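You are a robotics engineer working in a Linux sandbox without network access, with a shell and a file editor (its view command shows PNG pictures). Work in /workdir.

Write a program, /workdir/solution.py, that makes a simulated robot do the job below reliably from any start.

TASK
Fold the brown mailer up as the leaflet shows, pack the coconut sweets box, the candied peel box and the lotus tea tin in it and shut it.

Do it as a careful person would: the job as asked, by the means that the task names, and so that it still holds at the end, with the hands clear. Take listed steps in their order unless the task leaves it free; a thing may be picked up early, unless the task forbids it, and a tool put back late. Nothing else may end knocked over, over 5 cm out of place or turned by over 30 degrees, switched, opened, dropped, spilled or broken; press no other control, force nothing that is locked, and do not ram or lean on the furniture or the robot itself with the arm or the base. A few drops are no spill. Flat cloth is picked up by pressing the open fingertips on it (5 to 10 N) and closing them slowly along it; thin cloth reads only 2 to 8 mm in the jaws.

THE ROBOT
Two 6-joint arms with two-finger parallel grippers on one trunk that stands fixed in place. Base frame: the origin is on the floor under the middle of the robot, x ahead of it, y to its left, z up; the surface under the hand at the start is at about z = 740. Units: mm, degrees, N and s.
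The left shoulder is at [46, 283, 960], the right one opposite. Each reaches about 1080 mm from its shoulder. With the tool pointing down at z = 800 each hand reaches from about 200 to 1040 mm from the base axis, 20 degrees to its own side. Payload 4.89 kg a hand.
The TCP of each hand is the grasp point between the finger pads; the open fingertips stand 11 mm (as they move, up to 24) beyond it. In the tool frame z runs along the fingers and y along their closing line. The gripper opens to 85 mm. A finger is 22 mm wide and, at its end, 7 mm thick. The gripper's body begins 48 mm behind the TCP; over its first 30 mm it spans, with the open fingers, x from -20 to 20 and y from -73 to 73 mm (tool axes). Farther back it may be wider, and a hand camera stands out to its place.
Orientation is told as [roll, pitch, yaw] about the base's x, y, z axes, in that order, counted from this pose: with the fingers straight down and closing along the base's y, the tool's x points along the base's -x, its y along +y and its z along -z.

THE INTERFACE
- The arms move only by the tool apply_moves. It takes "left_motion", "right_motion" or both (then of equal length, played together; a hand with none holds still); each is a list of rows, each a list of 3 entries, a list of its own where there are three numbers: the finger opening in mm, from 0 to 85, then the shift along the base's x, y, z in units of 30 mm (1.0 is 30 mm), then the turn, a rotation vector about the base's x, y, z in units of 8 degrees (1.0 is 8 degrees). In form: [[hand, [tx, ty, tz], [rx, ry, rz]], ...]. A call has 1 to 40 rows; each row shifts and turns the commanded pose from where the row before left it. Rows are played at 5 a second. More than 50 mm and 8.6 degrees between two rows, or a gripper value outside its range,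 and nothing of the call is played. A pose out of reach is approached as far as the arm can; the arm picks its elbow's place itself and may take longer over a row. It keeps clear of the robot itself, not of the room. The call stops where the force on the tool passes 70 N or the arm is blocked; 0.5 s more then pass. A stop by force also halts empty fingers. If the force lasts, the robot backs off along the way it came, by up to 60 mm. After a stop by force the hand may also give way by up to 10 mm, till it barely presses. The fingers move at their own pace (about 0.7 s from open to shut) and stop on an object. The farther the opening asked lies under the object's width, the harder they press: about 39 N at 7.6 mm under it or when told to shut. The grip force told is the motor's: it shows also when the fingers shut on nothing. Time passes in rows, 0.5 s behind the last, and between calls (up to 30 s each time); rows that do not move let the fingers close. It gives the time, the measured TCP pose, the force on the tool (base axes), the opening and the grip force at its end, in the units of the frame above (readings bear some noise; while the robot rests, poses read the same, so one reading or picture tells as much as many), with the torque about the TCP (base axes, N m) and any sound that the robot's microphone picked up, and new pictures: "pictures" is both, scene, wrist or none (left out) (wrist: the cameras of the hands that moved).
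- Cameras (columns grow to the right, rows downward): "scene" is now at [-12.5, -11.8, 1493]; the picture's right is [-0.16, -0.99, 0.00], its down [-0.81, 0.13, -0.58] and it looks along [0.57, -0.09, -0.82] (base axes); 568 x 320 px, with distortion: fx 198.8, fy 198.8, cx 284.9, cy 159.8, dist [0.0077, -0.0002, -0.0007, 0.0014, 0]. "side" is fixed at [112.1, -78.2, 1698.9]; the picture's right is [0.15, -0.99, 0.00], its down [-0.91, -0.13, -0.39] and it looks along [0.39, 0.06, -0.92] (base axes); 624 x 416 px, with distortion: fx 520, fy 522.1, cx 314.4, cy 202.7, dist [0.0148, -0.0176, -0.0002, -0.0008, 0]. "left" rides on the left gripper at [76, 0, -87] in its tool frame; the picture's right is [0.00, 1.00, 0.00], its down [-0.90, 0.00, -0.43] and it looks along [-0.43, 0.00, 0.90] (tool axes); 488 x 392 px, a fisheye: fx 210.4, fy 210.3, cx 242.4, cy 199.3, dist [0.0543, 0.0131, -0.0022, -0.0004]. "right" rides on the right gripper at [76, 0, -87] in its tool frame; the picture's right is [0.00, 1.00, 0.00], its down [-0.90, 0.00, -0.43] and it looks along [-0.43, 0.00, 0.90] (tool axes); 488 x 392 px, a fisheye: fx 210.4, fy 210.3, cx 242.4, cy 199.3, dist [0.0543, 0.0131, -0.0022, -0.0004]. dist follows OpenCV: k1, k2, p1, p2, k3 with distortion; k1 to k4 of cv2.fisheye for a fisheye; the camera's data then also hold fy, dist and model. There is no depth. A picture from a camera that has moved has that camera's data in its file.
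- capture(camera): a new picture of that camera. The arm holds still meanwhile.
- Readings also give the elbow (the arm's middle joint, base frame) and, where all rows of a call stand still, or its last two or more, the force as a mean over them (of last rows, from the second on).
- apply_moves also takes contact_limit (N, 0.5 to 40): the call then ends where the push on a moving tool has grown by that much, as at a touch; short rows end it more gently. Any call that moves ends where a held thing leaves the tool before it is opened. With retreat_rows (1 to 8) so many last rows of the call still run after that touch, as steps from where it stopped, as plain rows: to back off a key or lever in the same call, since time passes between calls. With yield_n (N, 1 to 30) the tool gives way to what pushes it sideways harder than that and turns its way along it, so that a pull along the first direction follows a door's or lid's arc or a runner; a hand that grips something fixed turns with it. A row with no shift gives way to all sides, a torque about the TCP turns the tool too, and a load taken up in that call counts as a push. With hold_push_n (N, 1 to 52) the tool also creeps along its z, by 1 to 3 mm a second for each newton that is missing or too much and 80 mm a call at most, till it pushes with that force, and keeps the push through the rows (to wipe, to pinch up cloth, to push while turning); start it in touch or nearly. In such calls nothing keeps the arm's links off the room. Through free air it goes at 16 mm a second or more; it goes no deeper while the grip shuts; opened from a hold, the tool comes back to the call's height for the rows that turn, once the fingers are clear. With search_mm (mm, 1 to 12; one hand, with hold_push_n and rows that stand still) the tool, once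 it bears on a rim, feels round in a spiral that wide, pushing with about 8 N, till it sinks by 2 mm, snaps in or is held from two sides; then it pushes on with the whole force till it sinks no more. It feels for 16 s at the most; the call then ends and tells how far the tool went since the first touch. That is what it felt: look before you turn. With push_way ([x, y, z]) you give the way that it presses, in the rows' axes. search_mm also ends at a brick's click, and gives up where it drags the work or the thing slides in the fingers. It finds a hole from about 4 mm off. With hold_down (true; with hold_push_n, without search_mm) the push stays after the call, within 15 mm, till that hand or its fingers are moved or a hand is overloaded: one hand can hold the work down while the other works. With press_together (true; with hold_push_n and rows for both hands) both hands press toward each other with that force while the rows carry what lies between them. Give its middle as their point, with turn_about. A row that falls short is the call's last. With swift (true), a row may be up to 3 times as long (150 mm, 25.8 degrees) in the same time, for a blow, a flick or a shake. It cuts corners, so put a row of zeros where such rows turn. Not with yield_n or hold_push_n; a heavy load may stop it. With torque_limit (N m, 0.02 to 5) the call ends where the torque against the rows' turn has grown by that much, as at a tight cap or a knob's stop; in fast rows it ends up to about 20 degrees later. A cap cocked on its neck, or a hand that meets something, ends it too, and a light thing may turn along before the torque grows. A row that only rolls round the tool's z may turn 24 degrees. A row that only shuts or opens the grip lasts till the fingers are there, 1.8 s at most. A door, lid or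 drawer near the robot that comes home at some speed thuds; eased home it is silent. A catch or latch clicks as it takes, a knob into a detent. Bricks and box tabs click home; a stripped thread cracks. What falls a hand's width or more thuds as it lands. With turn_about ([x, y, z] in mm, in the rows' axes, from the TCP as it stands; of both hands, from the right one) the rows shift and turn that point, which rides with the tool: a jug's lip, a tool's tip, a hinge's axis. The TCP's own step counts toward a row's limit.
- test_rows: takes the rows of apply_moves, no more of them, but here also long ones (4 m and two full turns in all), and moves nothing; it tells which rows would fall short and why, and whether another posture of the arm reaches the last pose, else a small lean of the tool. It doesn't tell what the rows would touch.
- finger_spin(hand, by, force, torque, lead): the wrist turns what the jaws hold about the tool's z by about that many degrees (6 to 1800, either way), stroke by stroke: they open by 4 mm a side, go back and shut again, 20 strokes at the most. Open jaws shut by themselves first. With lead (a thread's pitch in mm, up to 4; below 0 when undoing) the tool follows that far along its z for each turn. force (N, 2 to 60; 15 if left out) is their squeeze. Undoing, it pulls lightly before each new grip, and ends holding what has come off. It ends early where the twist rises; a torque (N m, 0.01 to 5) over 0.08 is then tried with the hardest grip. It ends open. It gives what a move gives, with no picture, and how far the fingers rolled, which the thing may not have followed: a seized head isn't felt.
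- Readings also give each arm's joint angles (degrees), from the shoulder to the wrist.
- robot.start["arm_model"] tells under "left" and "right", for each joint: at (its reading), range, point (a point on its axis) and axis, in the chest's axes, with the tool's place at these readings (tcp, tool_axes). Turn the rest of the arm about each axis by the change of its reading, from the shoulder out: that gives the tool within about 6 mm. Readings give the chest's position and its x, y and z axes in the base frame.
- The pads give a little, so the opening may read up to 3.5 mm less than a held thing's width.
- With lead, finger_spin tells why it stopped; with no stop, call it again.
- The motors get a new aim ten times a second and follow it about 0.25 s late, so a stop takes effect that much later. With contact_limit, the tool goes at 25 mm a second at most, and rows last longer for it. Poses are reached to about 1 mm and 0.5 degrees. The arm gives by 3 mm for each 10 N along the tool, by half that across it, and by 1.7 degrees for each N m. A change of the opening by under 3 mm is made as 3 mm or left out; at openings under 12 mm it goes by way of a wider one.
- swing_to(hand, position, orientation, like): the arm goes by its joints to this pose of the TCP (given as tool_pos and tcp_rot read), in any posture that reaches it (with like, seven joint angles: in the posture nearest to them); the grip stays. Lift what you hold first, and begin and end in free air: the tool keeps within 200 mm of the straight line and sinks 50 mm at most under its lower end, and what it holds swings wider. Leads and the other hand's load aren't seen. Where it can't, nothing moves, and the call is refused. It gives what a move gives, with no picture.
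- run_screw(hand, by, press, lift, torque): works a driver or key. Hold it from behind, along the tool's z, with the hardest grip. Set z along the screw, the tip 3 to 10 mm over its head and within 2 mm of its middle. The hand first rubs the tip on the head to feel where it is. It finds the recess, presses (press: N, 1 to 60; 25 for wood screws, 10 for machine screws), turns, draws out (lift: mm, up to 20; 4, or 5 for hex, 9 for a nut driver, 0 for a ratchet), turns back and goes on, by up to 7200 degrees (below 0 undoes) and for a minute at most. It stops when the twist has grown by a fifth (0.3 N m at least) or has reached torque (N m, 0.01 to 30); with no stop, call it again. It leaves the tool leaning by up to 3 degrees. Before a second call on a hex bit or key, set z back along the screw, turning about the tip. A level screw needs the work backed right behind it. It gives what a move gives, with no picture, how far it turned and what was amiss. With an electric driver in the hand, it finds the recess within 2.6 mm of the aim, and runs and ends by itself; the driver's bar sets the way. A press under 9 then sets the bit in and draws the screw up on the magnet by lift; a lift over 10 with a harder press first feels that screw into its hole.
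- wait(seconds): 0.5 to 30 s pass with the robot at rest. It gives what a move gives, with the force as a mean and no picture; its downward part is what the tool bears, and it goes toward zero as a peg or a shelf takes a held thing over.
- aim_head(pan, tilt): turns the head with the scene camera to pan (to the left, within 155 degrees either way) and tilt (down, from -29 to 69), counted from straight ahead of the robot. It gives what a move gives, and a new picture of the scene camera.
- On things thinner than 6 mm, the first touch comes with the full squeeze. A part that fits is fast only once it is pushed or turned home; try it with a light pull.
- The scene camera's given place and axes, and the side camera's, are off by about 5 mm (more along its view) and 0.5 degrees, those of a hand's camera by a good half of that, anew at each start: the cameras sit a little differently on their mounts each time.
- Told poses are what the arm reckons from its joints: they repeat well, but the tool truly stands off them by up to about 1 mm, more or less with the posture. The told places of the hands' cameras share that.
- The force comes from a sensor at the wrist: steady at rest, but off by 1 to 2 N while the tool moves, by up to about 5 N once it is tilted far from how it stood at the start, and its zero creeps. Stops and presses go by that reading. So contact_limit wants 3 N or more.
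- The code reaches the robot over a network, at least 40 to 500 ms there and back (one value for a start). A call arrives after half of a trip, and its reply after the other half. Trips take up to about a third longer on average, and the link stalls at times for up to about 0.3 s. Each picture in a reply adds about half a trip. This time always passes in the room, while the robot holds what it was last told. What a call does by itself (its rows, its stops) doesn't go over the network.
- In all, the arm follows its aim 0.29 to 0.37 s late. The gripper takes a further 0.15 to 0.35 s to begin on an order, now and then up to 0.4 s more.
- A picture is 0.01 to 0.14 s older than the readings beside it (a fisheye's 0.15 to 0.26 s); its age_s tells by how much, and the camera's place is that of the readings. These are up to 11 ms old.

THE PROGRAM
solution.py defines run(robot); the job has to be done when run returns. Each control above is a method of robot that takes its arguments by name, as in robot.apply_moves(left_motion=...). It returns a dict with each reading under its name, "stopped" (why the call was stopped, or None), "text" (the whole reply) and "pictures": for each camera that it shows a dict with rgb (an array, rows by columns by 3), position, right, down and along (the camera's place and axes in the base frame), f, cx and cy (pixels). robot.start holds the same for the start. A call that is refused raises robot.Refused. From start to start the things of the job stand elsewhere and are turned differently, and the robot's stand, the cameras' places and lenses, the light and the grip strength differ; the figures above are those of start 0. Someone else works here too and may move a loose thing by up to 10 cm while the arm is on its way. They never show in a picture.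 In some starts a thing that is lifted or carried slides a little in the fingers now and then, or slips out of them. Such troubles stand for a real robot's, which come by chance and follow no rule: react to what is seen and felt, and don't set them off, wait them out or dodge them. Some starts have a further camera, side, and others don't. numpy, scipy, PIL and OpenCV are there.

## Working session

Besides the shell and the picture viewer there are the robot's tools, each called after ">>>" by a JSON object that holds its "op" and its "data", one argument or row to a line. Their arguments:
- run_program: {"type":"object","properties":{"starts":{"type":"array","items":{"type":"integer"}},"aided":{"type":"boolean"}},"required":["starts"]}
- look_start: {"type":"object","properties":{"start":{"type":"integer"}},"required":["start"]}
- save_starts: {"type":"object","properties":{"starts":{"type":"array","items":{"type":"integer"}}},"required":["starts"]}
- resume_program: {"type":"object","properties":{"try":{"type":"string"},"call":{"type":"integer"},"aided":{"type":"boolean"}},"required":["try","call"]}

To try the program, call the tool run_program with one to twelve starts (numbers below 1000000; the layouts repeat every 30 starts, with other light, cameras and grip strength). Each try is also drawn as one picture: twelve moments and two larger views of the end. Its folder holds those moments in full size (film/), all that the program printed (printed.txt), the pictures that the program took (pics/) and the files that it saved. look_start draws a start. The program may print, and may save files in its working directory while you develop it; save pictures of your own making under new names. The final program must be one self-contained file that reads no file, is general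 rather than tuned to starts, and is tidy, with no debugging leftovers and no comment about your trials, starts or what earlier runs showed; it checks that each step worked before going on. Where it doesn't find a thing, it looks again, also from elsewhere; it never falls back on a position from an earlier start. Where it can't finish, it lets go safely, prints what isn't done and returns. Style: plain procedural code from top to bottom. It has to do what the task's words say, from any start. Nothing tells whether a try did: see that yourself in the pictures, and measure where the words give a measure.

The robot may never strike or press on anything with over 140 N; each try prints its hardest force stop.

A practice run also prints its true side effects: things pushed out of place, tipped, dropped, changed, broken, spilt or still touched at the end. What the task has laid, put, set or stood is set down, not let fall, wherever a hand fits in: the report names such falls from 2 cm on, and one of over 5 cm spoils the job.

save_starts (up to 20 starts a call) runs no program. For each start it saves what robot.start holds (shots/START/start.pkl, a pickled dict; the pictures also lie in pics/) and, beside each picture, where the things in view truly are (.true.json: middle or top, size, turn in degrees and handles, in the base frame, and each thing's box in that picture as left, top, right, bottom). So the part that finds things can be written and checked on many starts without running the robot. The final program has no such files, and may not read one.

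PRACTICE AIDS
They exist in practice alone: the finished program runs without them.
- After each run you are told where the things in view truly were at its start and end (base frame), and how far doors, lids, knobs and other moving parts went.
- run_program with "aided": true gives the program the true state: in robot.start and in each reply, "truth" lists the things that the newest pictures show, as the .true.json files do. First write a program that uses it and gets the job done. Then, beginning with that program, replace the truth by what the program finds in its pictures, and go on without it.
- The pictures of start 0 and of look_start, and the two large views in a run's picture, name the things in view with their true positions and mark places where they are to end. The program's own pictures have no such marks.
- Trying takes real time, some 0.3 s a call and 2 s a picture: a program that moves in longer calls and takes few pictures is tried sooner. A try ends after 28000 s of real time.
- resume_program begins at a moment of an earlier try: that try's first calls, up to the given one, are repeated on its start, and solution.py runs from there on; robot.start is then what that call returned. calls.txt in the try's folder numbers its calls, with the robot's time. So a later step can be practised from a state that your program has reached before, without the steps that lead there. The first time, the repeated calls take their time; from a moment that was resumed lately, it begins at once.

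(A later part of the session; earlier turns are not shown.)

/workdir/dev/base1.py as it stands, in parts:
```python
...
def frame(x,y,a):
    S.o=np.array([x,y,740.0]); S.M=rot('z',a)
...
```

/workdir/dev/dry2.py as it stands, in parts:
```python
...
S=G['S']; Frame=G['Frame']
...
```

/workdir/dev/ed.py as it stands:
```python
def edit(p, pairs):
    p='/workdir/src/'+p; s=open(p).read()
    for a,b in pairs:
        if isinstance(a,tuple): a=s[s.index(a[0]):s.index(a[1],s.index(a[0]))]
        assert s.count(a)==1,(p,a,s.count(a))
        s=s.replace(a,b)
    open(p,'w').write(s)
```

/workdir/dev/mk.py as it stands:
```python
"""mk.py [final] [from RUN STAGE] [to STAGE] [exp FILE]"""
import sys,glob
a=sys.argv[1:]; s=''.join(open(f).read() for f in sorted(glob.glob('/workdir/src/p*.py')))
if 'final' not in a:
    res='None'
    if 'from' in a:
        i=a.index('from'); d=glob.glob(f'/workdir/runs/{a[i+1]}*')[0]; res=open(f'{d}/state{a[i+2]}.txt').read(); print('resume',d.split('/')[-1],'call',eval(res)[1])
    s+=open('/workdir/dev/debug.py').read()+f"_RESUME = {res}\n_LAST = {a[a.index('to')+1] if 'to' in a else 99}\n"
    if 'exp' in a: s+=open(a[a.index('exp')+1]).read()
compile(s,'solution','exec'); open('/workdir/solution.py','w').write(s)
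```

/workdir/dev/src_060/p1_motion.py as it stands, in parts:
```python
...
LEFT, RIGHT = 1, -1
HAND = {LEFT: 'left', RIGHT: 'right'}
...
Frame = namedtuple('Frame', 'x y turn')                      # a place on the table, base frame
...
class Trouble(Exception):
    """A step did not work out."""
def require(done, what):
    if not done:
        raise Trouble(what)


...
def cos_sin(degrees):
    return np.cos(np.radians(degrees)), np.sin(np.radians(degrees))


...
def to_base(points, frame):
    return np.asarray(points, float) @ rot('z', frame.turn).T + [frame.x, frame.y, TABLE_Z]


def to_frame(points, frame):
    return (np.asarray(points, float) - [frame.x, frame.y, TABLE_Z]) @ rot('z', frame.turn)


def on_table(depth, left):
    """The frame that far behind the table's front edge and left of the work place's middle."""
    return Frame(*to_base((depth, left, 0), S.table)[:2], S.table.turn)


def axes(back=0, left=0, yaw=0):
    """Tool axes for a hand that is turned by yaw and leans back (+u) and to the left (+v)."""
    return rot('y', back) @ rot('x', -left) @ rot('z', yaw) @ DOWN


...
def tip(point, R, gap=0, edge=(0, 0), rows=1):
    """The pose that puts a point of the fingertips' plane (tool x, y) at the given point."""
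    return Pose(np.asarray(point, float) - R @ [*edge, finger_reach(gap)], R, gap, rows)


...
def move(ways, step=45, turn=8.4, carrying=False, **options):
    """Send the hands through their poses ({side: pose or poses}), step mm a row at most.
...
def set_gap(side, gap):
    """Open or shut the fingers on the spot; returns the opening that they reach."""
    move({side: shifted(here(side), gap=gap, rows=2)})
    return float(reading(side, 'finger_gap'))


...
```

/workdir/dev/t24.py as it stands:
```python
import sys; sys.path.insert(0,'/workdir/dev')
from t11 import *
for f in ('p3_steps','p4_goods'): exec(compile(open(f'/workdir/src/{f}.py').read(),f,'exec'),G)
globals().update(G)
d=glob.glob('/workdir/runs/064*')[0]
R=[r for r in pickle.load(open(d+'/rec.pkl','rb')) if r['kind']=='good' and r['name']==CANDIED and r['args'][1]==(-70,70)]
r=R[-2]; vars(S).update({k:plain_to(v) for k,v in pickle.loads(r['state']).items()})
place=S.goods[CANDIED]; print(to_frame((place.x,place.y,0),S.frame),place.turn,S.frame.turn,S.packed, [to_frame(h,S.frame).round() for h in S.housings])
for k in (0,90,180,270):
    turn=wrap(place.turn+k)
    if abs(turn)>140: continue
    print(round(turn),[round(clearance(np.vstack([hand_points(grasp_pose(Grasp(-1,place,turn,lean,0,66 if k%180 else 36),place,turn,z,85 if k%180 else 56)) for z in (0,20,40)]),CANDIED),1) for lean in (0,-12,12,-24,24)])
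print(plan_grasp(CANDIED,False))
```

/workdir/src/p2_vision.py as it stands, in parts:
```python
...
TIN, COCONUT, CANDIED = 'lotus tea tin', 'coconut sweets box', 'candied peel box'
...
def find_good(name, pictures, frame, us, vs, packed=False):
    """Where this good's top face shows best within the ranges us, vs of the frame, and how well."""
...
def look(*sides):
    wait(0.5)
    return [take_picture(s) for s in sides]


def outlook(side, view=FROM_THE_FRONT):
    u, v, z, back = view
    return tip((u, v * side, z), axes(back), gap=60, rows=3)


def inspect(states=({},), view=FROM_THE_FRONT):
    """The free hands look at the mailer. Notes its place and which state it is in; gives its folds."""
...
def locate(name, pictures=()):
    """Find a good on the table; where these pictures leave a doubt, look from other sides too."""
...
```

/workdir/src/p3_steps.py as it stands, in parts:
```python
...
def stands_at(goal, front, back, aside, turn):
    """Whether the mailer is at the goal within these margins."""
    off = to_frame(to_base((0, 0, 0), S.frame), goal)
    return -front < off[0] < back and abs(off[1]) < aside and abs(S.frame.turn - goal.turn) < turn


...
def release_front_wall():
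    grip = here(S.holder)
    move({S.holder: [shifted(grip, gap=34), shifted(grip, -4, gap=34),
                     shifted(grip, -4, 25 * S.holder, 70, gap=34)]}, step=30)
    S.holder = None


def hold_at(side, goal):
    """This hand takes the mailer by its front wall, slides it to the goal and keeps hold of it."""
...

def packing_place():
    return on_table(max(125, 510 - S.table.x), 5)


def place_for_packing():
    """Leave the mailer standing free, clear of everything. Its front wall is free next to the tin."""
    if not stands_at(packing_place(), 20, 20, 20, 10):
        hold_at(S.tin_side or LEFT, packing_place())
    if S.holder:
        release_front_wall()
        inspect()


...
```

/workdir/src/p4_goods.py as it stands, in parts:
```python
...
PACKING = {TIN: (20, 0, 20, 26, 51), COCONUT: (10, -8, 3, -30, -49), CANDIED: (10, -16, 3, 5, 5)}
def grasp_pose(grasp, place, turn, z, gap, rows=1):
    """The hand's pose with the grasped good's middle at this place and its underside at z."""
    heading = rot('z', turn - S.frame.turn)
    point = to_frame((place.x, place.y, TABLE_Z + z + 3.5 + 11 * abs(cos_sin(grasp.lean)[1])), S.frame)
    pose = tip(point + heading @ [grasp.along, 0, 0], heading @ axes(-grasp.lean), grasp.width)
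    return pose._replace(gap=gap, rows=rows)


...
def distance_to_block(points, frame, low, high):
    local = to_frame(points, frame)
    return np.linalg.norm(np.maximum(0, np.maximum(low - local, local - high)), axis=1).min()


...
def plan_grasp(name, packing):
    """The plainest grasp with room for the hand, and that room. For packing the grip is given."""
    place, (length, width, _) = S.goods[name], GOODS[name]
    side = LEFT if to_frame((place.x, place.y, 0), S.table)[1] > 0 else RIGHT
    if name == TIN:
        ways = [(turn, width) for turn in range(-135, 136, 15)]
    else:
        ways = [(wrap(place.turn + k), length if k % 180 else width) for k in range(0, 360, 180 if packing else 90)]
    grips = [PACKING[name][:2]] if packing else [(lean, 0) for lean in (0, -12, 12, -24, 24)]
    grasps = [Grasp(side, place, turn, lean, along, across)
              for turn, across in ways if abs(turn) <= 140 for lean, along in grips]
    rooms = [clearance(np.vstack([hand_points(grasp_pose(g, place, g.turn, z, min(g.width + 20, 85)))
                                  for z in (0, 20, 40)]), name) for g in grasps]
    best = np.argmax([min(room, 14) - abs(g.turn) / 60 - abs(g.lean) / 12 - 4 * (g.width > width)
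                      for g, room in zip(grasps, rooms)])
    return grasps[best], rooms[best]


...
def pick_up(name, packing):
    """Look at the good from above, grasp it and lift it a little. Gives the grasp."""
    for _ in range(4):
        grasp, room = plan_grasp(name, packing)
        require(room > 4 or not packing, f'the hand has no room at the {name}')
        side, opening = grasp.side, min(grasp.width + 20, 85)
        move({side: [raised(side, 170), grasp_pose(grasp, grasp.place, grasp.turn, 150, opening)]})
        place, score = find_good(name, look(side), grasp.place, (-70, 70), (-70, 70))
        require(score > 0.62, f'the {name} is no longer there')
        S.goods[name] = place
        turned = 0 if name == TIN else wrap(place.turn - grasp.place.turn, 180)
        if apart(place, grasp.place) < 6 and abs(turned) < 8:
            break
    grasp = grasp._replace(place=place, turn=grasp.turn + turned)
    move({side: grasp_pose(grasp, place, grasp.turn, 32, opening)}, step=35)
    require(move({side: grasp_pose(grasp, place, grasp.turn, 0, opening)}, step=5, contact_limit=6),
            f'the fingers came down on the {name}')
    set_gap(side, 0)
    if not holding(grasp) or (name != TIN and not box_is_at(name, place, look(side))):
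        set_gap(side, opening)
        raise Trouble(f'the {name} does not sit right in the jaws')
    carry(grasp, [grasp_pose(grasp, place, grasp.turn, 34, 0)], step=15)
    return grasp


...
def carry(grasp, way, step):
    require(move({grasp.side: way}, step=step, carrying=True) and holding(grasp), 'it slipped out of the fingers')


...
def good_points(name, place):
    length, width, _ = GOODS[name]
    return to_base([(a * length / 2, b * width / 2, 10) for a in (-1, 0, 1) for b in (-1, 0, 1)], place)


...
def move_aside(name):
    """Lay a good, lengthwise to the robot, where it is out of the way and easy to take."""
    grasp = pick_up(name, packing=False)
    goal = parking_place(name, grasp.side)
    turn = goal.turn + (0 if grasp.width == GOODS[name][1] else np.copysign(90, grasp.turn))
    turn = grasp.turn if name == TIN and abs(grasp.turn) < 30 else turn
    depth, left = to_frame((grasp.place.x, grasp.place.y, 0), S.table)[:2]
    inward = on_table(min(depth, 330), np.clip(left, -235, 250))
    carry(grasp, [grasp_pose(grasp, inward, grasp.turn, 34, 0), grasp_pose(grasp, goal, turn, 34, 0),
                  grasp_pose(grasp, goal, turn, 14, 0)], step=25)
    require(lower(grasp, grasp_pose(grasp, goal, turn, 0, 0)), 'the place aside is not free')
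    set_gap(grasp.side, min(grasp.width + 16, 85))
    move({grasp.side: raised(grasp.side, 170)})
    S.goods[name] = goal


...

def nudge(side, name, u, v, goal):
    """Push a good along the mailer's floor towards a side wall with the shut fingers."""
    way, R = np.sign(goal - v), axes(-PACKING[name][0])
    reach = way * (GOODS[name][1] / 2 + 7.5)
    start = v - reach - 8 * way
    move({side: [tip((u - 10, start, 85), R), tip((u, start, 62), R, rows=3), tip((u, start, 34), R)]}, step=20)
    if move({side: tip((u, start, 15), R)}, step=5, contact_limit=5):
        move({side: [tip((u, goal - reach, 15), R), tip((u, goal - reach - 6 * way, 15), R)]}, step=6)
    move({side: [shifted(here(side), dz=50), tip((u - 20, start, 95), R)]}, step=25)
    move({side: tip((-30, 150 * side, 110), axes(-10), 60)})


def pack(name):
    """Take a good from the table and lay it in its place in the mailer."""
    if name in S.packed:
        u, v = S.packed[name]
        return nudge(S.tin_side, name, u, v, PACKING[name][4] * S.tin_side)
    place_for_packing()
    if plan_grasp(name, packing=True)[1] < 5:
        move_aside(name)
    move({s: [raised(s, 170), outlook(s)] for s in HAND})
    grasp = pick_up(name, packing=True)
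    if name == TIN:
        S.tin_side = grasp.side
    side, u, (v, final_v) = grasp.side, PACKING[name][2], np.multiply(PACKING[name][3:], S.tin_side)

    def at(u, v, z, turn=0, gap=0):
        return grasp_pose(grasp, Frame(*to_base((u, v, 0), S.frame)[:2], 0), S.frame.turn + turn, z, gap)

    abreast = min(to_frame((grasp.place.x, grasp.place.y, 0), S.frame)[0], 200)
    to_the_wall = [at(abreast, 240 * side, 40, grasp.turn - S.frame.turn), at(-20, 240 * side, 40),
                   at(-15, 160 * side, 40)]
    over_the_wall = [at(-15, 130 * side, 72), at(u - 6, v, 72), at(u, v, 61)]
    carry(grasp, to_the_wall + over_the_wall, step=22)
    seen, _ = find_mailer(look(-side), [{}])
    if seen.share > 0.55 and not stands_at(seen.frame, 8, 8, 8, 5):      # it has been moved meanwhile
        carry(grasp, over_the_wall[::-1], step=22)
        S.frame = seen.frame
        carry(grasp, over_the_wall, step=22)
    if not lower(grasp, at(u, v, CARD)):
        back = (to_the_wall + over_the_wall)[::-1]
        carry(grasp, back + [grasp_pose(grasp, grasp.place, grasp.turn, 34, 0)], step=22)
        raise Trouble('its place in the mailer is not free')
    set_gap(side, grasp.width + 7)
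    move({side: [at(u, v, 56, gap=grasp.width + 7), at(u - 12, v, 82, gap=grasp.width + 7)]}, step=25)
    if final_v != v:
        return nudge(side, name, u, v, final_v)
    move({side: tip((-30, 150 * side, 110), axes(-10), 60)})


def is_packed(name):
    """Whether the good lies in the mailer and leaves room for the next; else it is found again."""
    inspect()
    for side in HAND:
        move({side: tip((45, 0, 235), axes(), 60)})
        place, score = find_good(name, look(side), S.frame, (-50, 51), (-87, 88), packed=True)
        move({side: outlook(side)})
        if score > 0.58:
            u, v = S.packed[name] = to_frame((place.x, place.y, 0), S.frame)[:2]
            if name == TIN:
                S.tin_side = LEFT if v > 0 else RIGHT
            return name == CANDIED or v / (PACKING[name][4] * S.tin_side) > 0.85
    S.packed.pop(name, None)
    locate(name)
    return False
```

```bash
cd /workdir && python3 - <<'EOF'
import sys; sys.path.insert(0,'/workdir/dev'); from ed import edit
edit('p4_goods.py',[
("for lean in (0, -12, 12, -24, 24)]","for lean in range(-36, 37, 12)]"),
('''    best = np.argmax([min(room, 14) - abs(g.turn) / 60 - abs(g.lean) / 12 - 4 * (g.width > width)
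                      for g, room in zip(grasps, rooms)])
''','''    awkward = [abs(g.turn) / 60 + abs(g.lean) / 12 + 4 * (g.width > width) for g in grasps]
    best = np.argmax(np.minimum(rooms, 14) + 4 * np.minimum(rooms, 4) - awkward)
'''),
("        require(room > 4 or not packing, f'the hand has no room at the {name}')","        require(room > 1 + 2 * packing, f'the hand has no room at the {name}')"),
('''    inward = on_table(min(depth, 330), np.clip(left, -235, 250))
    carry(grasp, [grasp_pose(grasp, inward, grasp.turn, 34, 0), grasp_pose(grasp, goal, turn, 34, 0),
                  grasp_pose(grasp, goal, turn, 14, 0)], step=25)
''','''    in_the_open = on_table(min(depth, 330), grasp.side * np.clip(abs(left), 180, 235))
    carry(grasp, [grasp_pose(grasp, in_the_open, grasp.turn, 34, 0), grasp_pose(grasp, goal, turn, 34, 0)], step=25)
'''),
(("def nudge(side, name, u, v, goal):","    reach = way"),'''def in_the_way():
    """The packed goods that leave too little room for the last one."""
    return [name for name, (_, v) in S.packed.items()
            if CANDIED not in S.packed and v / (PACKING[name][4] * S.tin_side) < 0.9]


def nudge(side, name, u, v):
    """Push a good along the mailer's floor towards its side wall with the shut fingers."""
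    goal = PACKING[name][4] * S.tin_side
    way, R = np.sign(goal - v), axes(-PACKING[name][0])
'''),
(("    if name in S.packed:\n        u, v","    if plan_grasp(name, packing=True)[1] < 5:"),'''    place_for_packing()
    for other in in_the_way():
        nudge(S.tin_side, other, *S.packed[other])
    if name in S.packed:
        return
'''),
("[at(-15, 130 * side, 72), at(u - 6, v, 72), at(u, v, 61)]","[at(-15, 130 * side, 84), at(u - 6, v, 84), at(u, v, 61)]      # room for a good that sags"),
("        return nudge(side, name, u, v, final_v)","        return nudge(side, name, u, v)"),
])
s=open('src/p4_goods.py').read()
s=s[:s.index('def is_packed(name):')]+'''def is_packed(name):
    """Whether the good lies in the mailer and there is room for the next; else it is found again."""
    inspect()
    S.packed.pop(name, None)
    for side in HAND:
        move({side: tip((45, 0, 235), axes(), 60)})
        pictures = look(side)
        move({side: outlook(side)})
        for good in [*S.packed, name]:
            place, score = find_good(good, pictures, S.frame, (-50, 51), (-87, 88), packed=True)
            if score > 0.61:
                S.packed[good] = to_frame((place.x, place.y, 0), S.frame)[:2]
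        if name in S.packed:
            if name == TIN:
                S.tin_side = LEFT if S.packed[TIN][1] > 0 else RIGHT
            return not in_the_way()
    locate(name)
    return False
'''
open('src/p4_goods.py','w').write(s)
EOF
cat > dev/t25.py <<'EOF'
exec(open('/workdir/dev/t24.py').read().split("place=S.goods")[0])
for v in (116,125,140,-116,-125,-140):
    row=''
    for u in range(-110,111,20):
        worst=99
        for t in range(0,180,30):
            pl=Frame(*to_base((u,v,0),S.frame)[:2],t)
            if distance_to_block(good_points(CANDIED,pl),S.frame,(-52,-95,0),(52,95,57))<1: continue
            S.goods[CANDIED]=pl; worst=min(worst,plan_grasp(CANDIED,False)[1])
        row+='%4.0f'%worst
    print('%5d'%v,row)
for u in (-75,-90,75,90):
    row=''
    for v in range(-90,91,30):
        worst=99
        for t in range(0,180,30):
            pl=Frame(*to_base((u,v,0),S.frame)[:2],t)
            if distance_to_block(good_points(CANDIED,pl),S.frame,(-52,-95,0),(52,95,57))<1: continue
            S.goods[CANDIED]=pl; worst=min(worst,plan_grasp(CANDIED,False)[1])
        row+='%4.0f'%worst
    print('u%4d'%u,row)
EOF
python3 dev/t25.py; python3 dev/dry2.py 300 0 v 2>&1 | grep -E "pack|lid_is|^t |Err" | cut -c1-170
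```

```text
  116   16  14  11  16   9   0   4   3  13   4   1   9
  125   16  14  16  19  13   0   4  12  14   5   8   9
  140   14  13  13  10   5   0   0   4   7   5  14  11
 -116   17  14  11  16   8   0   4   3  14   4   1  10
 -125   16  14  16  19  13   0   4  12  14   5   8  10
 -140   14  15  12  10   4   0   0   4  13   5  14  12
u -75   14  14  13  13  13  13  13
u -90    8   8   8   8   8   8   8
u  75    4  12  12  11  11  11   4
u  90    2   2   2   2   2   2   2
t 588.2000000000006 calls 242 {'lotu': [130.0, -273.0], 'coco': [241.0, 260.0], 'cand': [208.0, -287.0]}
```

```bash
cd /workdir && python3 - <<'EOF'
import sys; sys.path.insert(0,'/workdir/dev'); from ed import edit
edit('p3_steps.py',[
(("def packing_place():","    if S.holder:\n        release_front_wall()"),'''def packing_place(aside=0):
    return on_table(max(125, 510 - S.table.x), 5 + aside)


def place_for_packing(aside=0):
    """Leave the mailer standing free, clear of everything. Its front wall is free next to the tin."""
    if not stands_at(packing_place(aside), 20, 20, 20, 10):
        hold_at(S.tin_side or LEFT, packing_place(aside))
''')])
edit('p4_goods.py',[
('''    if plan_grasp(name, packing=True)[1] < 5:
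        move_aside(name)
''','''    if plan_grasp(name, packing=True)[1] < 5:
        grasp, room = plan_grasp(name, packing=False)
        if room < 3:      # it lies right beside the mailer
            place_for_packing(aside=-60 * grasp.side)
        move_aside(name)
        place_for_packing()
''')])
EOF
cat > dev/e6.py <<'EOF'

_carry, _dropped = carry, set()
def carry(grasp, way, step):
    f = sys._getframe(1)
    if f.f_code.co_name == 'pack' and f.f_locals['name'] not in _dropped:
        name = f.f_locals['name']; _dropped.add(name); at = f.f_locals['at']
        rng = np.random.default_rng(int(abs(S.table.x * 1000 + S.table.y * 77)) + len(name))
        kind = (len(name) + int(abs(S.table.x * 1000))) % 2
        if kind:
            du, dv = rng.uniform(35, 95) * np.array(cos_sin(rng.uniform(0, 360)))
            dv = min(dv, 25) if grasp.side == RIGHT else max(dv, -60)
            print('FORCED', name[:4], 'box moved by', round(du), round(dv))
            _carry(grasp, way[:1], step); S.frame = Frame(S.frame.x - du, S.frame.y - dv, S.frame.turn)
            return _carry(grasp, way[1:], step)
        v, turn = rng.uniform(124, 145) * grasp.side, rng.uniform(-40, 40)
        _carry(grasp, way[:3] + [at(-15, v, 44, turn)], step)
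        set_gap(grasp.side, grasp.width + 6); set_gap(grasp.side, 0)
        print('FORCED', name[:4], 'dropped at v', round(v), round(turn))
        raise Trouble('it slipped out of the fingers')
    return _carry(grasp, way, step)
EOF
python3 dev/mk.py exp dev/e6.py
```

```text
(no output)
```

>>> {"op": "run_program", "data": {
  "starts": [77,78,79,80,81,82],
  "aided": true
}}

```text
start 77: the program ran to its end; ended at 925 s after 561 calls; force stops 0; side effects: none; picture: runs/065_start77/film.png
truly, at the start (base frame, mm): brown mailer middle [437.0, 51.0, 741.0], turned -112.0 degrees; coconut sweets box middle [615.0, 318.0, 751.0], turned 44.0 degrees; brown mailer inside top [441.0, 49.0, 743.0], turned -112.0 degrees; candied peel box middle [396.0, -201.0, 750.0], turned 160.0 degrees; lotus tea tin middle [623.0, -179.0, 752.0], turned 33.0 degrees; filter housing middle [601.0, -328.0, 807.0], turned -90.0 degrees; filter housing middle [496.0, -328.0, 807.0], turned -90.0 degrees; brown mailer left wall top middle [494.0, 190.0, 741.0], turned to -0.0 degrees (shut 90.0, open 0.0); brown mailer left inner wall middle [505.0, 216.0, 741.0], turned to -0.0 degrees (shut 90.0, open 0.0); brown mailer left outer wall middle [482.0, 162.0, 741.0], turned to -0.0 degrees (shut 90.0, open 0.0); brown mailer left back ear middle [548.0, 126.0, 741.0], turned to 0.0 degrees (shut 90.0, open 0.0); brown mailer left front ear middle [410.0, 182.0, 741.0], turned to -0.0 degrees (shut 90.0, open 0.0); brown mailer left lid wing middle [614.0, 88.0, 741.0], turned to 0.0 degrees (shut 90.0, open 0.0); filter housing middle [391.0, -328.0, 807.0], turned -90.0 degrees; brown mailer back wall middle [507.0, 22.0, 741.0], turned to -0.0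 degrees (shut 90.0, open 0.0); leaflet middle [785.0, 76.0, 873.0], turned -89.0 degrees
truly, at the end (base frame, mm): brown mailer middle [511.0, 57.0, 741.0], turned -84.0 degrees; coconut sweets box middle [511.0, 108.0, 754.0], turned -2.0 degrees; brown mailer inside top [515.0, 57.0, 743.0], turned -84.0 degrees; candied peel box middle [516.0, 51.0, 753.0], turned -175.0 degrees; lotus tea tin middle [534.0, 4.0, 755.0], turned 40.0 degrees; brown mailer left wall top middle [502.0, 147.0, 794.0], turned to 91.3 degrees (shut 90.0, open 0.0); brown mailer right wall top middle [520.0, -33.0, 794.0], turned to 92.9 degrees (shut 90.0, open 0.0); brown mailer left lid wing middle [504.0, 137.0, 773.0], turned to 94.4 degrees (shut 90.0, open 0.0); brown mailer left outer wall middle [502.0, 150.0, 768.0], turned to 89.5 degrees (shut 90.0, open 0.0); brown mailer right lid wing middle [520.0, -23.0, 773.0], turned to 94.0 degrees (shut 90.0, open 0.0); brown mailer right outer wall middle [520.0, -36.0, 768.0], turned to 89.5 degrees (shut 90.0, open 0.0); brown mailer left inner wall middle [503.0, 143.0, 769.0], turned to 87.9 degrees (shut 90.0, open 0.0); brown mailer right inner wall middle [520.0, -29.0, 768.0], turned to 86.3 degrees (shut 90.0, open 0.0); brown mailer left back ear middle [530.0, 149.0, 766.0], turned to 89.4 degrees (shut 90.0, open 0.0); brown mailer right back ear middle [547.0, -30.0, 766.0], turned to 89.4 degrees (shut 90.0, open 0.0); brown mailer left front ear middle [474.0, 144.0, 767.0], turned to 89.4 degrees (shut 90.0, open 0.0)
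truly, parts that move: brown mailer left wall top turns from 90 (shut) to 0 (open) degrees: -0 at the start, -0.6 to 94.9 on the way, 91.3 at the end; brown mailer left inner wall turns from 90 (shut) to 0 (open) degrees: -0 at the start, -0 to 109.8 on the way, 87.9 at the end; brown mailer left outer wall turns from 90 (shut) to 0 (open) degrees: -0 at the start, -1.9 to 90.4 on the way, 89.5 at the end; brown mailer left back ear turns from 90 (shut) to 0 (open) degrees: 0 at the start, -24.4 to 141.1 on the way, 89.4 at the end; brown mailer left front ear turns from 90 (shut) to 0 (open) degrees: -0 at the start, -12.5 to 148 on the way, 89.4 at the end; brown mailer left lid wing turns from 90 (shut) to 0 (open) degrees: 0 at the start, -0.1 to 160.2 on the way, 94.4 at the end; brown mailer back wall turns from 90 (shut) to 0 (open) degrees: -0 at the start, -0 to 146.7 on the way, 91.3 at the end; brown mailer right lid wing turns from 90 (shut) to 0 (open) degrees: 0 at the start, 0 to 159.7 on the way, 94 at the end

start 78: the program ran to its end; ended at 859 s after 495 calls; force stops 0; side effects: wf housing2 tipped; wf housing2 was pushed out of place; picture: runs/065_start78/film.png
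truly, at the start (base frame, mm): brown mailer middle [540.0, -3.0, 741.0], turned -85.0 degrees; coconut sweets box middle [555.0, 256.0, 751.0], turned -157.0 degrees; brown mailer inside top [544.0, -3.0, 743.0], turned -85.0 degrees; candied peel box middle [684.0, -215.0, 750.0], turned 1.0 degrees; lotus tea tin middle [779.0, -280.0, 752.0], turned 128.0 degrees; filter housing middle [596.0, -378.0, 807.0], turned -90.0 degrees; filter housing middle [701.0, -378.0, 807.0], turned -90.0 degrees; filter housing middle [491.0, -378.0, 807.0], turned -90.0 degrees; brown mailer left inner wall middle [524.0, 175.0, 741.0], turned to -0.0 degrees (shut 90.0, open 0.0); brown mailer left wall top middle [527.0, 146.0, 741.0], turned to -0.0 degrees (shut 90.0, open 0.0); brown mailer left outer wall middle [529.0, 116.0, 741.0], turned to -0.0 degrees (shut 90.0, open 0.0); brown mailer right inner wall middle [555.0, -181.0, 741.0], turned to 0.0 degrees (shut 90.0, open 0.0); brown mailer left back ear middle [604.0, 114.0, 741.0], turned to 0.0 degrees (shut 90.0, open 0.0); brown mailer right wall top middle [553.0, -153.0, 741.0], turned to -0.0 degrees (shut 90.0, open 0.0); drip plate middle [493.0, 401.0, 747.0], turned -90.0 degrees; brown mailer left front ear middle [456.0, 101.0, 741.0], turned to -0.0 degrees (shut 90.0, open 0.0)
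truly, at the end (base frame, mm): brown mailer middle [540.0, 5.0, 741.0], turned -79.0 degrees; coconut sweets box middle [532.0, 57.0, 754.0], turned -170.0 degrees; brown mailer inside top [544.0, 6.0, 743.0], turned -79.0 degrees; candied peel box middle [546.0, 1.0, 753.0], turned 11.0 degrees; lotus tea tin middle [569.0, -46.0, 755.0], turned 47.0 degrees; brown mailer left wall top middle [524.0, 94.0, 794.0], turned to 93.1 degrees (shut 90.0, open 0.0); brown mailer right wall top middle [557.0, -83.0, 795.0], turned to 90.5 degrees (shut 90.0, open 0.0); brown mailer left lid wing middle [526.0, 85.0, 773.0], turned to 94.3 degrees (shut 90.0, open 0.0); brown mailer left outer wall middle [523.0, 97.0, 768.0], turned to 89.5 degrees (shut 90.0, open 0.0); brown mailer right lid wing middle [556.0, -74.0, 773.0], turned to 93.6 degrees (shut 90.0, open 0.0); brown mailer right outer wall middle [558.0, -87.0, 768.0], turned to 89.5 degrees (shut 90.0, open 0.0); brown mailer left inner wall middle [524.0, 90.0, 768.0], turned to 86.1 degrees (shut 90.0, open 0.0); brown mailer right inner wall middle [556.0, -80.0, 769.0], turned to 88.7 degrees (shut 90.0, open 0.0); brown mailer left back ear middle [550.0, 99.0, 766.0], turned to 89.4 degrees (shut 90.0, open 0.0); brown mailer left front ear middle [496.0, 88.0, 767.0], turned to 89.4 degrees (shut 90.0, open 0.0); brown mailer right back ear middle [584.0, -78.0, 766.0], turned to 89.4 degrees (shut 90.0, open 0.0)
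truly, parts that move: brown mailer left inner wall turns from 90 (shut) to 0 (open) degrees: -0 at the start, -0 to 104.3 on the way, 86.1 at the end; brown mailer left wall top turns from 90 (shut) to 0 (open) degrees: -0 at the start, -0.6 to 93.4 on the way, 93.1 at the end; brown mailer left outer wall turns from 90 (shut) to 0 (open) degrees: -0 at the start, -2.7 to 90.5 on the way, 89.5 at the end; brown mailer right inner wall turns from 90 (shut) to 0 (open) degrees: 0 at the start, 0 to 100 on the way, 88.7 at the end; brown mailer left back ear turns from 90 (shut) to 0 (open) degrees: 0 at the start, -22.3 to 141.1 on the way, 89.4 at the end; brown mailer right wall top turns from 90 (shut) to 0 (open) degrees: -0 at the start, -0 to 98.6 on the way, 90.5 at the end; brown mailer left front ear turns from 90 (shut) to 0 (open) degrees: -0 at the start, -14.4 to 145.2 on the way, 89.4 at the end; brown mailer right back ear turns from 90 (shut) to 0 (open) degrees: 0 at the start, -22.3 to 140.1 on the way, 89.4 at the end

start 79: the program ran to its end; ended at 917 s after 587 calls; force stops 0; side effects: none; picture: runs/065_start79/film.png
truly, at the start (base frame, mm): brown mailer middle [463.0, 5.0, 741.0], turned -69.0 degrees; coconut sweets box middle [492.0, 251.0, 751.0], turned 128.0 degrees; brown mailer inside top [467.0, 6.0, 743.0], turned -69.0 degrees; candied peel box middle [459.0, -238.0, 750.0], turned 146.0 degrees; lotus tea tin middle [569.0, -263.0, 752.0], turned 150.0 degrees; filter housing middle [651.0, -378.0, 807.0], turned -90.0 degrees; filter housing middle [546.0, -378.0, 807.0], turned -90.0 degrees; brown mailer left lid wing middle [566.0, 153.0, 741.0], turned to 0.0 degrees (shut 90.0, open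 0.0); brown mailer left back ear middle [492.0, 135.0, 741.0], turned to 0.0 degrees (shut 90.0, open 0.0); filter housing middle [441.0, -378.0, 807.0], turned -90.0 degrees; brown mailer left wall top middle [409.0, 145.0, 741.0], turned to -0.0 degrees (shut 90.0, open 0.0); brown mailer left outer wall middle [420.0, 117.0, 741.0], turned to -0.0 degrees (shut 90.0, open 0.0); yellow end piece middle [621.0, -458.0, 747.0], turned -90.0 degrees; brown mailer left inner wall middle [398.0, 172.0, 741.0], turned to -0.0 degrees (shut 90.0, open 0.0); brown mailer lid middle [602.0, 59.0, 741.0], turned to -0.0 degrees (shut 90.0, open 0.0); brown mailer back wall middle [534.0, 32.0, 741.0], turned to -0.0 degrees (shut 90.0, open 0.0)
truly, at the end (base frame, mm): brown mailer middle [393.0, 43.0, 742.0], turned -91.0 degrees; coconut sweets box middle [407.0, 99.0, 754.0], turned 179.0 degrees; brown mailer inside top [397.0, 43.0, 743.0], turned -91.0 degrees; candied peel box middle [515.0, 3.0, 750.0], turned -179.0 degrees; lotus tea tin middle [418.0, -17.0, 755.0], turned 136.0 degrees; brown mailer left lid wing middle [411.0, 143.0, 829.0], turned to -9.0 degrees (shut 90.0, open 0.0); brown mailer right lid wing middle [408.0, -58.0, 829.0], turned to -8.9 degrees (shut 90.0, open 0.0); brown mailer tuck flap middle [355.0, 43.0, 874.0], turned to 0.4 degrees (shut 90.0, open 0.0); brown mailer lid middle [408.0, 42.0, 826.0], turned to 48.0 degrees (shut 90.0, open 0.0); brown mailer left wall top middle [395.0, 133.0, 794.0], turned to 95.0 degrees (shut 90.0, open 0.0); brown mailer left back ear middle [423.0, 132.0, 767.0], turned to 89.4 degrees (shut 90.0, open 0.0); brown mailer right wall top middle [392.0, -48.0, 794.0], turned to 95.0 degrees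 (shut 90.0, open 0.0); brown mailer left outer wall middle [395.0, 136.0, 768.0], turned to 89.5 degrees (shut 90.0, open 0.0); brown mailer left inner wall middle [395.0, 129.0, 768.0], turned to 84.2 degrees (shut 90.0, open 0.0); brown mailer right back ear middle [420.0, -48.0, 767.0], turned to 89.4 degrees (shut 90.0, open 0.0); brown mailer back wall middle [442.0, 42.0, 768.0], turned to 89.7 degrees (shut 90.0, open 0.0)
truly, parts that move: brown mailer left lid wing turns from 90 (shut) to 0 (open) degrees: 0 at the start, -24.7 to 0 on the way, -9 at the end; brown mailer left back ear turns from 90 (shut) to 0 (open) degrees: 0 at the start, -25 to 147.1 on the way, 89.4 at the end; brown mailer left wall top turns from 90 (shut) to 0 (open) degrees: -0 at the start, -0.6 to 95 on the way, 95 at the end; brown mailer left outer wall turns from 90 (shut) to 0 (open) degrees: -0 at the start, -0.2 to 90.5 on the way, 89.5 at the end; brown mailer left inner wall turns from 90 (shut) to 0 (open) degrees: -0 at the start, -0 to 101.2 on the way, 84.2 at the end; brown mailer lid turns from 90 (shut) to 0 (open) degrees: -0 at the start, -1.1 to 89.1 on the way, 48 at the end; brown mailer back wall turns from 90 (shut) to 0 (open) degrees: -0 at the start, -0 to 147 on the way, 89.7 at the end; brown mailer tuck flap turns from 90 (shut) to 0 (open) degrees: -0 at the start, -0 to 3.1 on the way, 0.4 at the end

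start 80: the program ran to its end; ended at 943 s after 505 calls; force stops 0; side effects: none; picture: runs/065_start80/film.png
truly, at the start (base frame, mm): brown mailer middle [532.0, 163.0, 741.0], turned -68.0 degrees; coconut sweets box middle [733.0, 373.0, 751.0], turned -133.0 degrees; brown mailer inside top [535.0, 164.0, 743.0], turned -68.0 degrees; candied peel box middle [521.0, -159.0, 750.0], turned -114.0 degrees; lotus tea tin middle [652.0, -98.0, 752.0], turned -158.0 degrees; filter housing middle [701.0, -278.0, 807.0], turned -90.0 degrees; filter housing middle [596.0, -278.0, 807.0], turned -90.0 degrees; filter housing middle [491.0, -278.0, 807.0], turned -90.0 degrees; yellow end piece middle [671.0, -358.0, 747.0], turned -90.0 degrees; yellow end piece middle [581.0, -358.0, 747.0], turned -90.0 degrees; yellow end piece middle [491.0, -358.0, 747.0], turned -90.0 degrees; brown mailer right inner wall middle [599.0, -3.0, 741.0], turned to 0.0 degrees (shut 90.0, open 0.0); brown mailer left back ear middle [558.0, 294.0, 741.0], turned to 0.0 degrees (shut 90.0, open 0.0); brown mailer left lid wing middle [632.0, 313.0, 741.0], turned to 0.0 degrees (shut 90.0, open 0.0); brown mailer left inner wall middle [464.0, 328.0, 741.0], turned to -0.0 degrees (shut 90.0, open 0.0); brown mailer left wall top middle [475.0, 302.0, 741.0], turned to -0.0 degrees (shut 90.0, open 0.0)
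truly, at the end (base frame, mm): brown mailer middle [527.0, 107.0, 741.0], turned -86.0 degrees; coconut sweets box middle [528.0, 159.0, 754.0], turned 179.0 degrees; brown mailer inside top [531.0, 107.0, 743.0], turned -86.0 degrees; candied peel box middle [533.0, 101.0, 753.0], turned -178.0 degrees; lotus tea tin middle [552.0, 54.0, 755.0], turned -151.0 degrees; brown mailer left wall top middle [522.0, 197.0, 795.0], turned to 88.6 degrees (shut 90.0, open 0.0); brown mailer right wall top middle [533.0, 17.0, 795.0], turned to 89.6 degrees (shut 90.0, open 0.0); brown mailer left lid wing middle [523.0, 187.0, 773.0], turned to 95.5 degrees (shut 90.0, open 0.0); brown mailer left outer wall middle [522.0, 200.0, 768.0], turned to 89.5 degrees (shut 90.0, open 0.0); brown mailer left inner wall middle [522.0, 193.0, 769.0], turned to 90.7 degrees (shut 90.0, open 0.0); brown mailer right lid wing middle [533.0, 26.0, 773.0], turned to 94.0 degrees (shut 90.0, open 0.0); brown mailer right outer wall middle [533.0, 13.0, 768.0], turned to 89.5 degrees (shut 90.0, open 0.0); brown mailer right inner wall middle [533.0, 20.0, 769.0], turned to 89.6 degrees (shut 90.0, open 0.0); brown mailer left back ear middle [549.0, 198.0, 766.0], turned to 89.4 degrees (shut 90.0, open 0.0); brown mailer left front ear middle [494.0, 195.0, 767.0], turned to 89.4 degrees (shut 90.0, open 0.0); brown mailer right back ear middle [560.0, 18.0, 766.0], turned to 89.4 degrees (shut 90.0, open 0.0)
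truly, parts that move: brown mailer right inner wall turns from 90 (shut) to 0 (open) degrees: 0 at the start, 0 to 109.9 on the way, 89.6 at the end; brown mailer left back ear turns from 90 (shut) to 0 (open) degrees: 0 at the start, -20.7 to 143.9 on the way, 89.4 at the end; brown mailer left lid wing turns from 90 (shut) to 0 (open) degrees: 0 at the start, -1.7 to 161.9 on the way, 95.5 at the end; brown mailer left inner wall turns from 90 (shut) to 0 (open) degrees: -0 at the start, -0 to 109.8 on the way, 90.7 at the end; brown mailer left wall top turns from 90 (shut) to 0 (open) degrees: -0 at the start, -0.7 to 92.7 on the way, 88.6 at the end; brown mailer back wall turns from 90 (shut) to 0 (open) degrees: -0 at the start, -0 to 145.4 on the way, 91.4 at the end; brown mailer right back ear turns from 90 (shut) to 0 (open) degrees: 0 at the start, -20.7 to 138.9 on the way, 89.4 at the end; brown mailer right lid wing turns from 90 (shut) to 0 (open) degrees: 0 at the start, 0 to 159.5 on the way, 94 at the end

start 81: the program ran to its end; ended at 960 s after 493 calls; force stops 0; side effects: none; picture: runs/065_start81/film.png
truly, at the start (base frame, mm): brown mailer middle [489.0, 15.0, 741.0], turned -64.0 degrees; coconut sweets box middle [665.0, 279.0, 751.0], turned -148.0 degrees; brown mailer inside top [492.0, 17.0, 743.0], turned -64.0 degrees; candied peel box middle [476.0, -251.0, 750.0], turned -66.0 degrees; lotus tea tin middle [713.0, -262.0, 752.0], turned -129.0 degrees; filter housing middle [651.0, -378.0, 807.0], turned -90.0 degrees; filter housing middle [546.0, -378.0, 807.0], turned -90.0 degrees; brown mailer right inner wall middle [568.0, -145.0, 741.0], turned to 0.0 degrees (shut 90.0, open 0.0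); filter housing middle [441.0, -378.0, 807.0], turned -90.0 degrees; brown mailer right wall top middle [555.0, -119.0, 741.0], turned to -0.0 degrees (shut 90.0, open 0.0); yellow end piece middle [621.0, -458.0, 747.0], turned -90.0 degrees; brown mailer right outer wall middle [542.0, -93.0, 741.0], turned to -0.0 degrees (shut 90.0, open 0.0); brown mailer right back ear middle [604.0, -52.0, 741.0], turned to 0.0 degrees (shut 90.0, open 0.0); yellow end piece middle [531.0, -458.0, 747.0], turned -90.0 degrees; brown mailer left back ear middle [506.0, 147.0, 741.0], turned to 0.0 degrees (shut 90.0, open 0.0); brown mailer left lid wing middle [578.0, 172.0, 741.0], turned to 0.0 degrees (shut 90.0, open 0.0)
truly, at the end (base frame, mm): brown mailer middle [510.0, 8.0, 741.0], turned -87.0 degrees; coconut sweets box middle [509.0, 61.0, 754.0], turned -177.0 degrees; brown mailer inside top [514.0, 8.0, 743.0], turned -87.0 degrees; candied peel box middle [516.0, 4.0, 753.0], turned 2.0 degrees; lotus tea tin middle [529.0, -44.0, 755.0], turned 139.0 degrees; brown mailer left wall top middle [505.0, 98.0, 795.0], turned to 86.1 degrees (shut 90.0, open 0.0); brown mailer right wall top middle [515.0, -82.0, 794.0], turned to 93.2 degrees (shut 90.0, open 0.0); brown mailer left lid wing middle [507.0, 88.0, 773.0], turned to 95.0 degrees (shut 90.0, open 0.0); brown mailer left outer wall middle [505.0, 102.0, 768.0], turned to 89.5 degrees (shut 90.0, open 0.0); brown mailer right lid wing middle [516.0, -72.0, 773.0], turned to 94.1 degrees (shut 90.0, open 0.0); brown mailer left inner wall middle [505.0, 94.0, 769.0], turned to 93.1 degrees (shut 90.0, open 0.0); brown mailer right outer wall middle [515.0, -85.0, 768.0], turned to 89.5 degrees (shut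 90.0, open 0.0); brown mailer right inner wall middle [515.0, -78.0, 768.0], turned to 86.0 degrees (shut 90.0, open 0.0); brown mailer left back ear middle [532.0, 100.0, 766.0], turned to 89.4 degrees (shut 90.0, open 0.0); brown mailer left front ear middle [477.0, 97.0, 767.0], turned to 89.4 degrees (shut 90.0, open 0.0); brown mailer right back ear middle [542.0, -80.0, 766.0], turned to 89.4 degrees (shut 90.0, open 0.0)
truly, parts that move: brown mailer right inner wall turns from 90 (shut) to 0 (open) degrees: 0 at the start, 0 to 109.4 on the way, 86 at the end; brown mailer right wall top turns from 90 (shut) to 0 (open) degrees: -0 at the start, -0 to 99 on the way, 93.2 at the end; brown mailer right outer wall turns from 90 (shut) to 0 (open) degrees: -0 at the start, -1.9 to 90.5 on the way, 89.5 at the end; brown mailer right back ear turns from 90 (shut) to 0 (open) degrees: 0 at the start, -27.6 to 142.2 on the way, 89.4 at the end; brown mailer left back ear turns from 90 (shut) to 0 (open) degrees: 0 at the start, -27.6 to 140 on the way, 89.4 at the end; brown mailer left lid wing turns from 90 (shut) to 0 (open) degrees: 0 at the start, -1.2 to 161.2 on the way, 95 at the end; brown mailer tuck flap turns from 90 (shut) to 0 (open) degrees: -0 at the start, -0 to 117.6 on the way, 88 at the end; brown mailer lid turns from 90 (shut) to 0 (open) degrees: -0 at the start, -17.5 to 91.5 on the way, 91.5 at the end

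start 82: the program ran to its end; ended at 986 s after 535 calls; force stops 0; side effects: none; picture: runs/065_start82/film.png
truly, at the start (base frame, mm): brown mailer middle [472.0, 62.0, 741.0], turned -90.0 degrees; coconut sweets box middle [584.0, 263.0, 751.0], turned -98.0 degrees; brown mailer inside top [476.0, 62.0, 743.0], turned -90.0 degrees; candied peel box middle [431.0, -229.0, 750.0], turned 89.0 degrees; lotus tea tin middle [684.0, -155.0, 752.0], turned -23.0 degrees; filter housing middle [651.0, -328.0, 807.0], turned -90.0 degrees; filter housing middle [546.0, -328.0, 807.0], turned -90.0 degrees; filter housing middle [441.0, -328.0, 807.0], turned -90.0 degrees; yellow end piece middle [621.0, -408.0, 747.0], turned -90.0 degrees; brown mailer left lid wing middle [621.0, 163.0, 741.0], turned to 0.0 degrees (shut 90.0, open 0.0); brown mailer left back ear middle [546.0, 173.0, 741.0], turned to 0.0 degrees (shut 90.0, open 0.0); yellow end piece middle [531.0, -408.0, 747.0], turned -90.0 degrees; brown mailer left inner wall middle [471.0, 241.0, 741.0], turned to -0.0 degrees (shut 90.0, open 0.0); brown mailer left wall top middle [471.0, 212.0, 741.0], turned to -0.0 degrees (shut 90.0, open 0.0); brown mailer left outer wall middle [472.0, 182.0, 741.0], turned to -0.0 degrees (shut 90.0, open 0.0); brown mailer lid middle [621.0, 62.0, 741.0], turned to -0.0 degrees (shut 90.0, open 0.0)
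truly, at the end (base frame, mm): brown mailer middle [513.0, 56.0, 741.0], turned -87.0 degrees; coconut sweets box middle [516.0, 6.0, 754.0], turned 3.0 degrees; brown mailer inside top [517.0, 57.0, 743.0], turned -87.0 degrees; candied peel box middle [517.0, 62.0, 753.0], turned -179.0 degrees; lotus tea tin middle [525.0, 113.0, 755.0], turned -12.0 degrees; brown mailer right wall top middle [517.0, -34.0, 794.0], turned to 92.9 degrees (shut 90.0, open 0.0); brown mailer left wall top middle [508.0, 147.0, 794.0], turned to 90.9 degrees (shut 90.0, open 0.0); brown mailer right lid wing middle [517.0, -24.0, 773.0], turned to 94.4 degrees (shut 90.0, open 0.0); brown mailer right outer wall middle [517.0, -37.0, 768.0], turned to 89.5 degrees (shut 90.0, open 0.0); brown mailer left lid wing middle [510.0, 137.0, 773.0], turned to 94.4 degrees (shut 90.0, open 0.0); brown mailer left outer wall middle [508.0, 150.0, 768.0], turned to 89.5 degrees (shut 90.0, open 0.0); brown mailer right inner wall middle [517.0, -30.0, 768.0], turned to 86.3 degrees (shut 90.0, open 0.0); brown mailer left inner wall middle [508.0, 143.0, 769.0], turned to 88.3 degrees (shut 90.0, open 0.0); brown mailer right back ear middle [544.0, -32.0, 766.0], turned to 89.4 degrees (shut 90.0, open 0.0); brown mailer right front ear middle [489.0, -35.0, 767.0], turned to 89.4 degrees (shut 90.0, open 0.0); brown mailer left back ear middle [536.0, 148.0, 766.0], turned to 89.4 degrees (shut 90.0, open 0.0)
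truly, parts that move: brown mailer left lid wing turns from 90 (shut) to 0 (open) degrees: 0 at the start, 0 to 160.1 on the way, 94.4 at the end; brown mailer left back ear turns from 90 (shut) to 0 (open) degrees: 0 at the start, -24.5 to 139.1 on the way, 89.4 at the end; brown mailer left inner wall turns from 90 (shut) to 0 (open) degrees: -0 at the start, -0 to 103 on the way, 88.3 at the end; brown mailer left wall top turns from 90 (shut) to 0 (open) degrees: -0 at the start, -0.5 to 91.2 on the way, 90.9 at the end; brown mailer left outer wall turns from 90 (shut) to 0 (open) degrees: -0 at the start, -1.9 to 90.4 on the way, 89.5 at the end; brown mailer lid turns from 90 (shut) to 0 (open) degrees: -0 at the start, -17.4 to 91.4 on the way, 91.4 at the end; brown mailer tuck flap turns from 90 (shut) to 0 (open) degrees: -0 at the start, -0 to 117.4 on the way, 88.1 at the end; brown mailer right lid wing turns from 90 (shut) to 0 (open) degrees: 0 at the start, 0 to 160 on the way, 94.4 at the end
```

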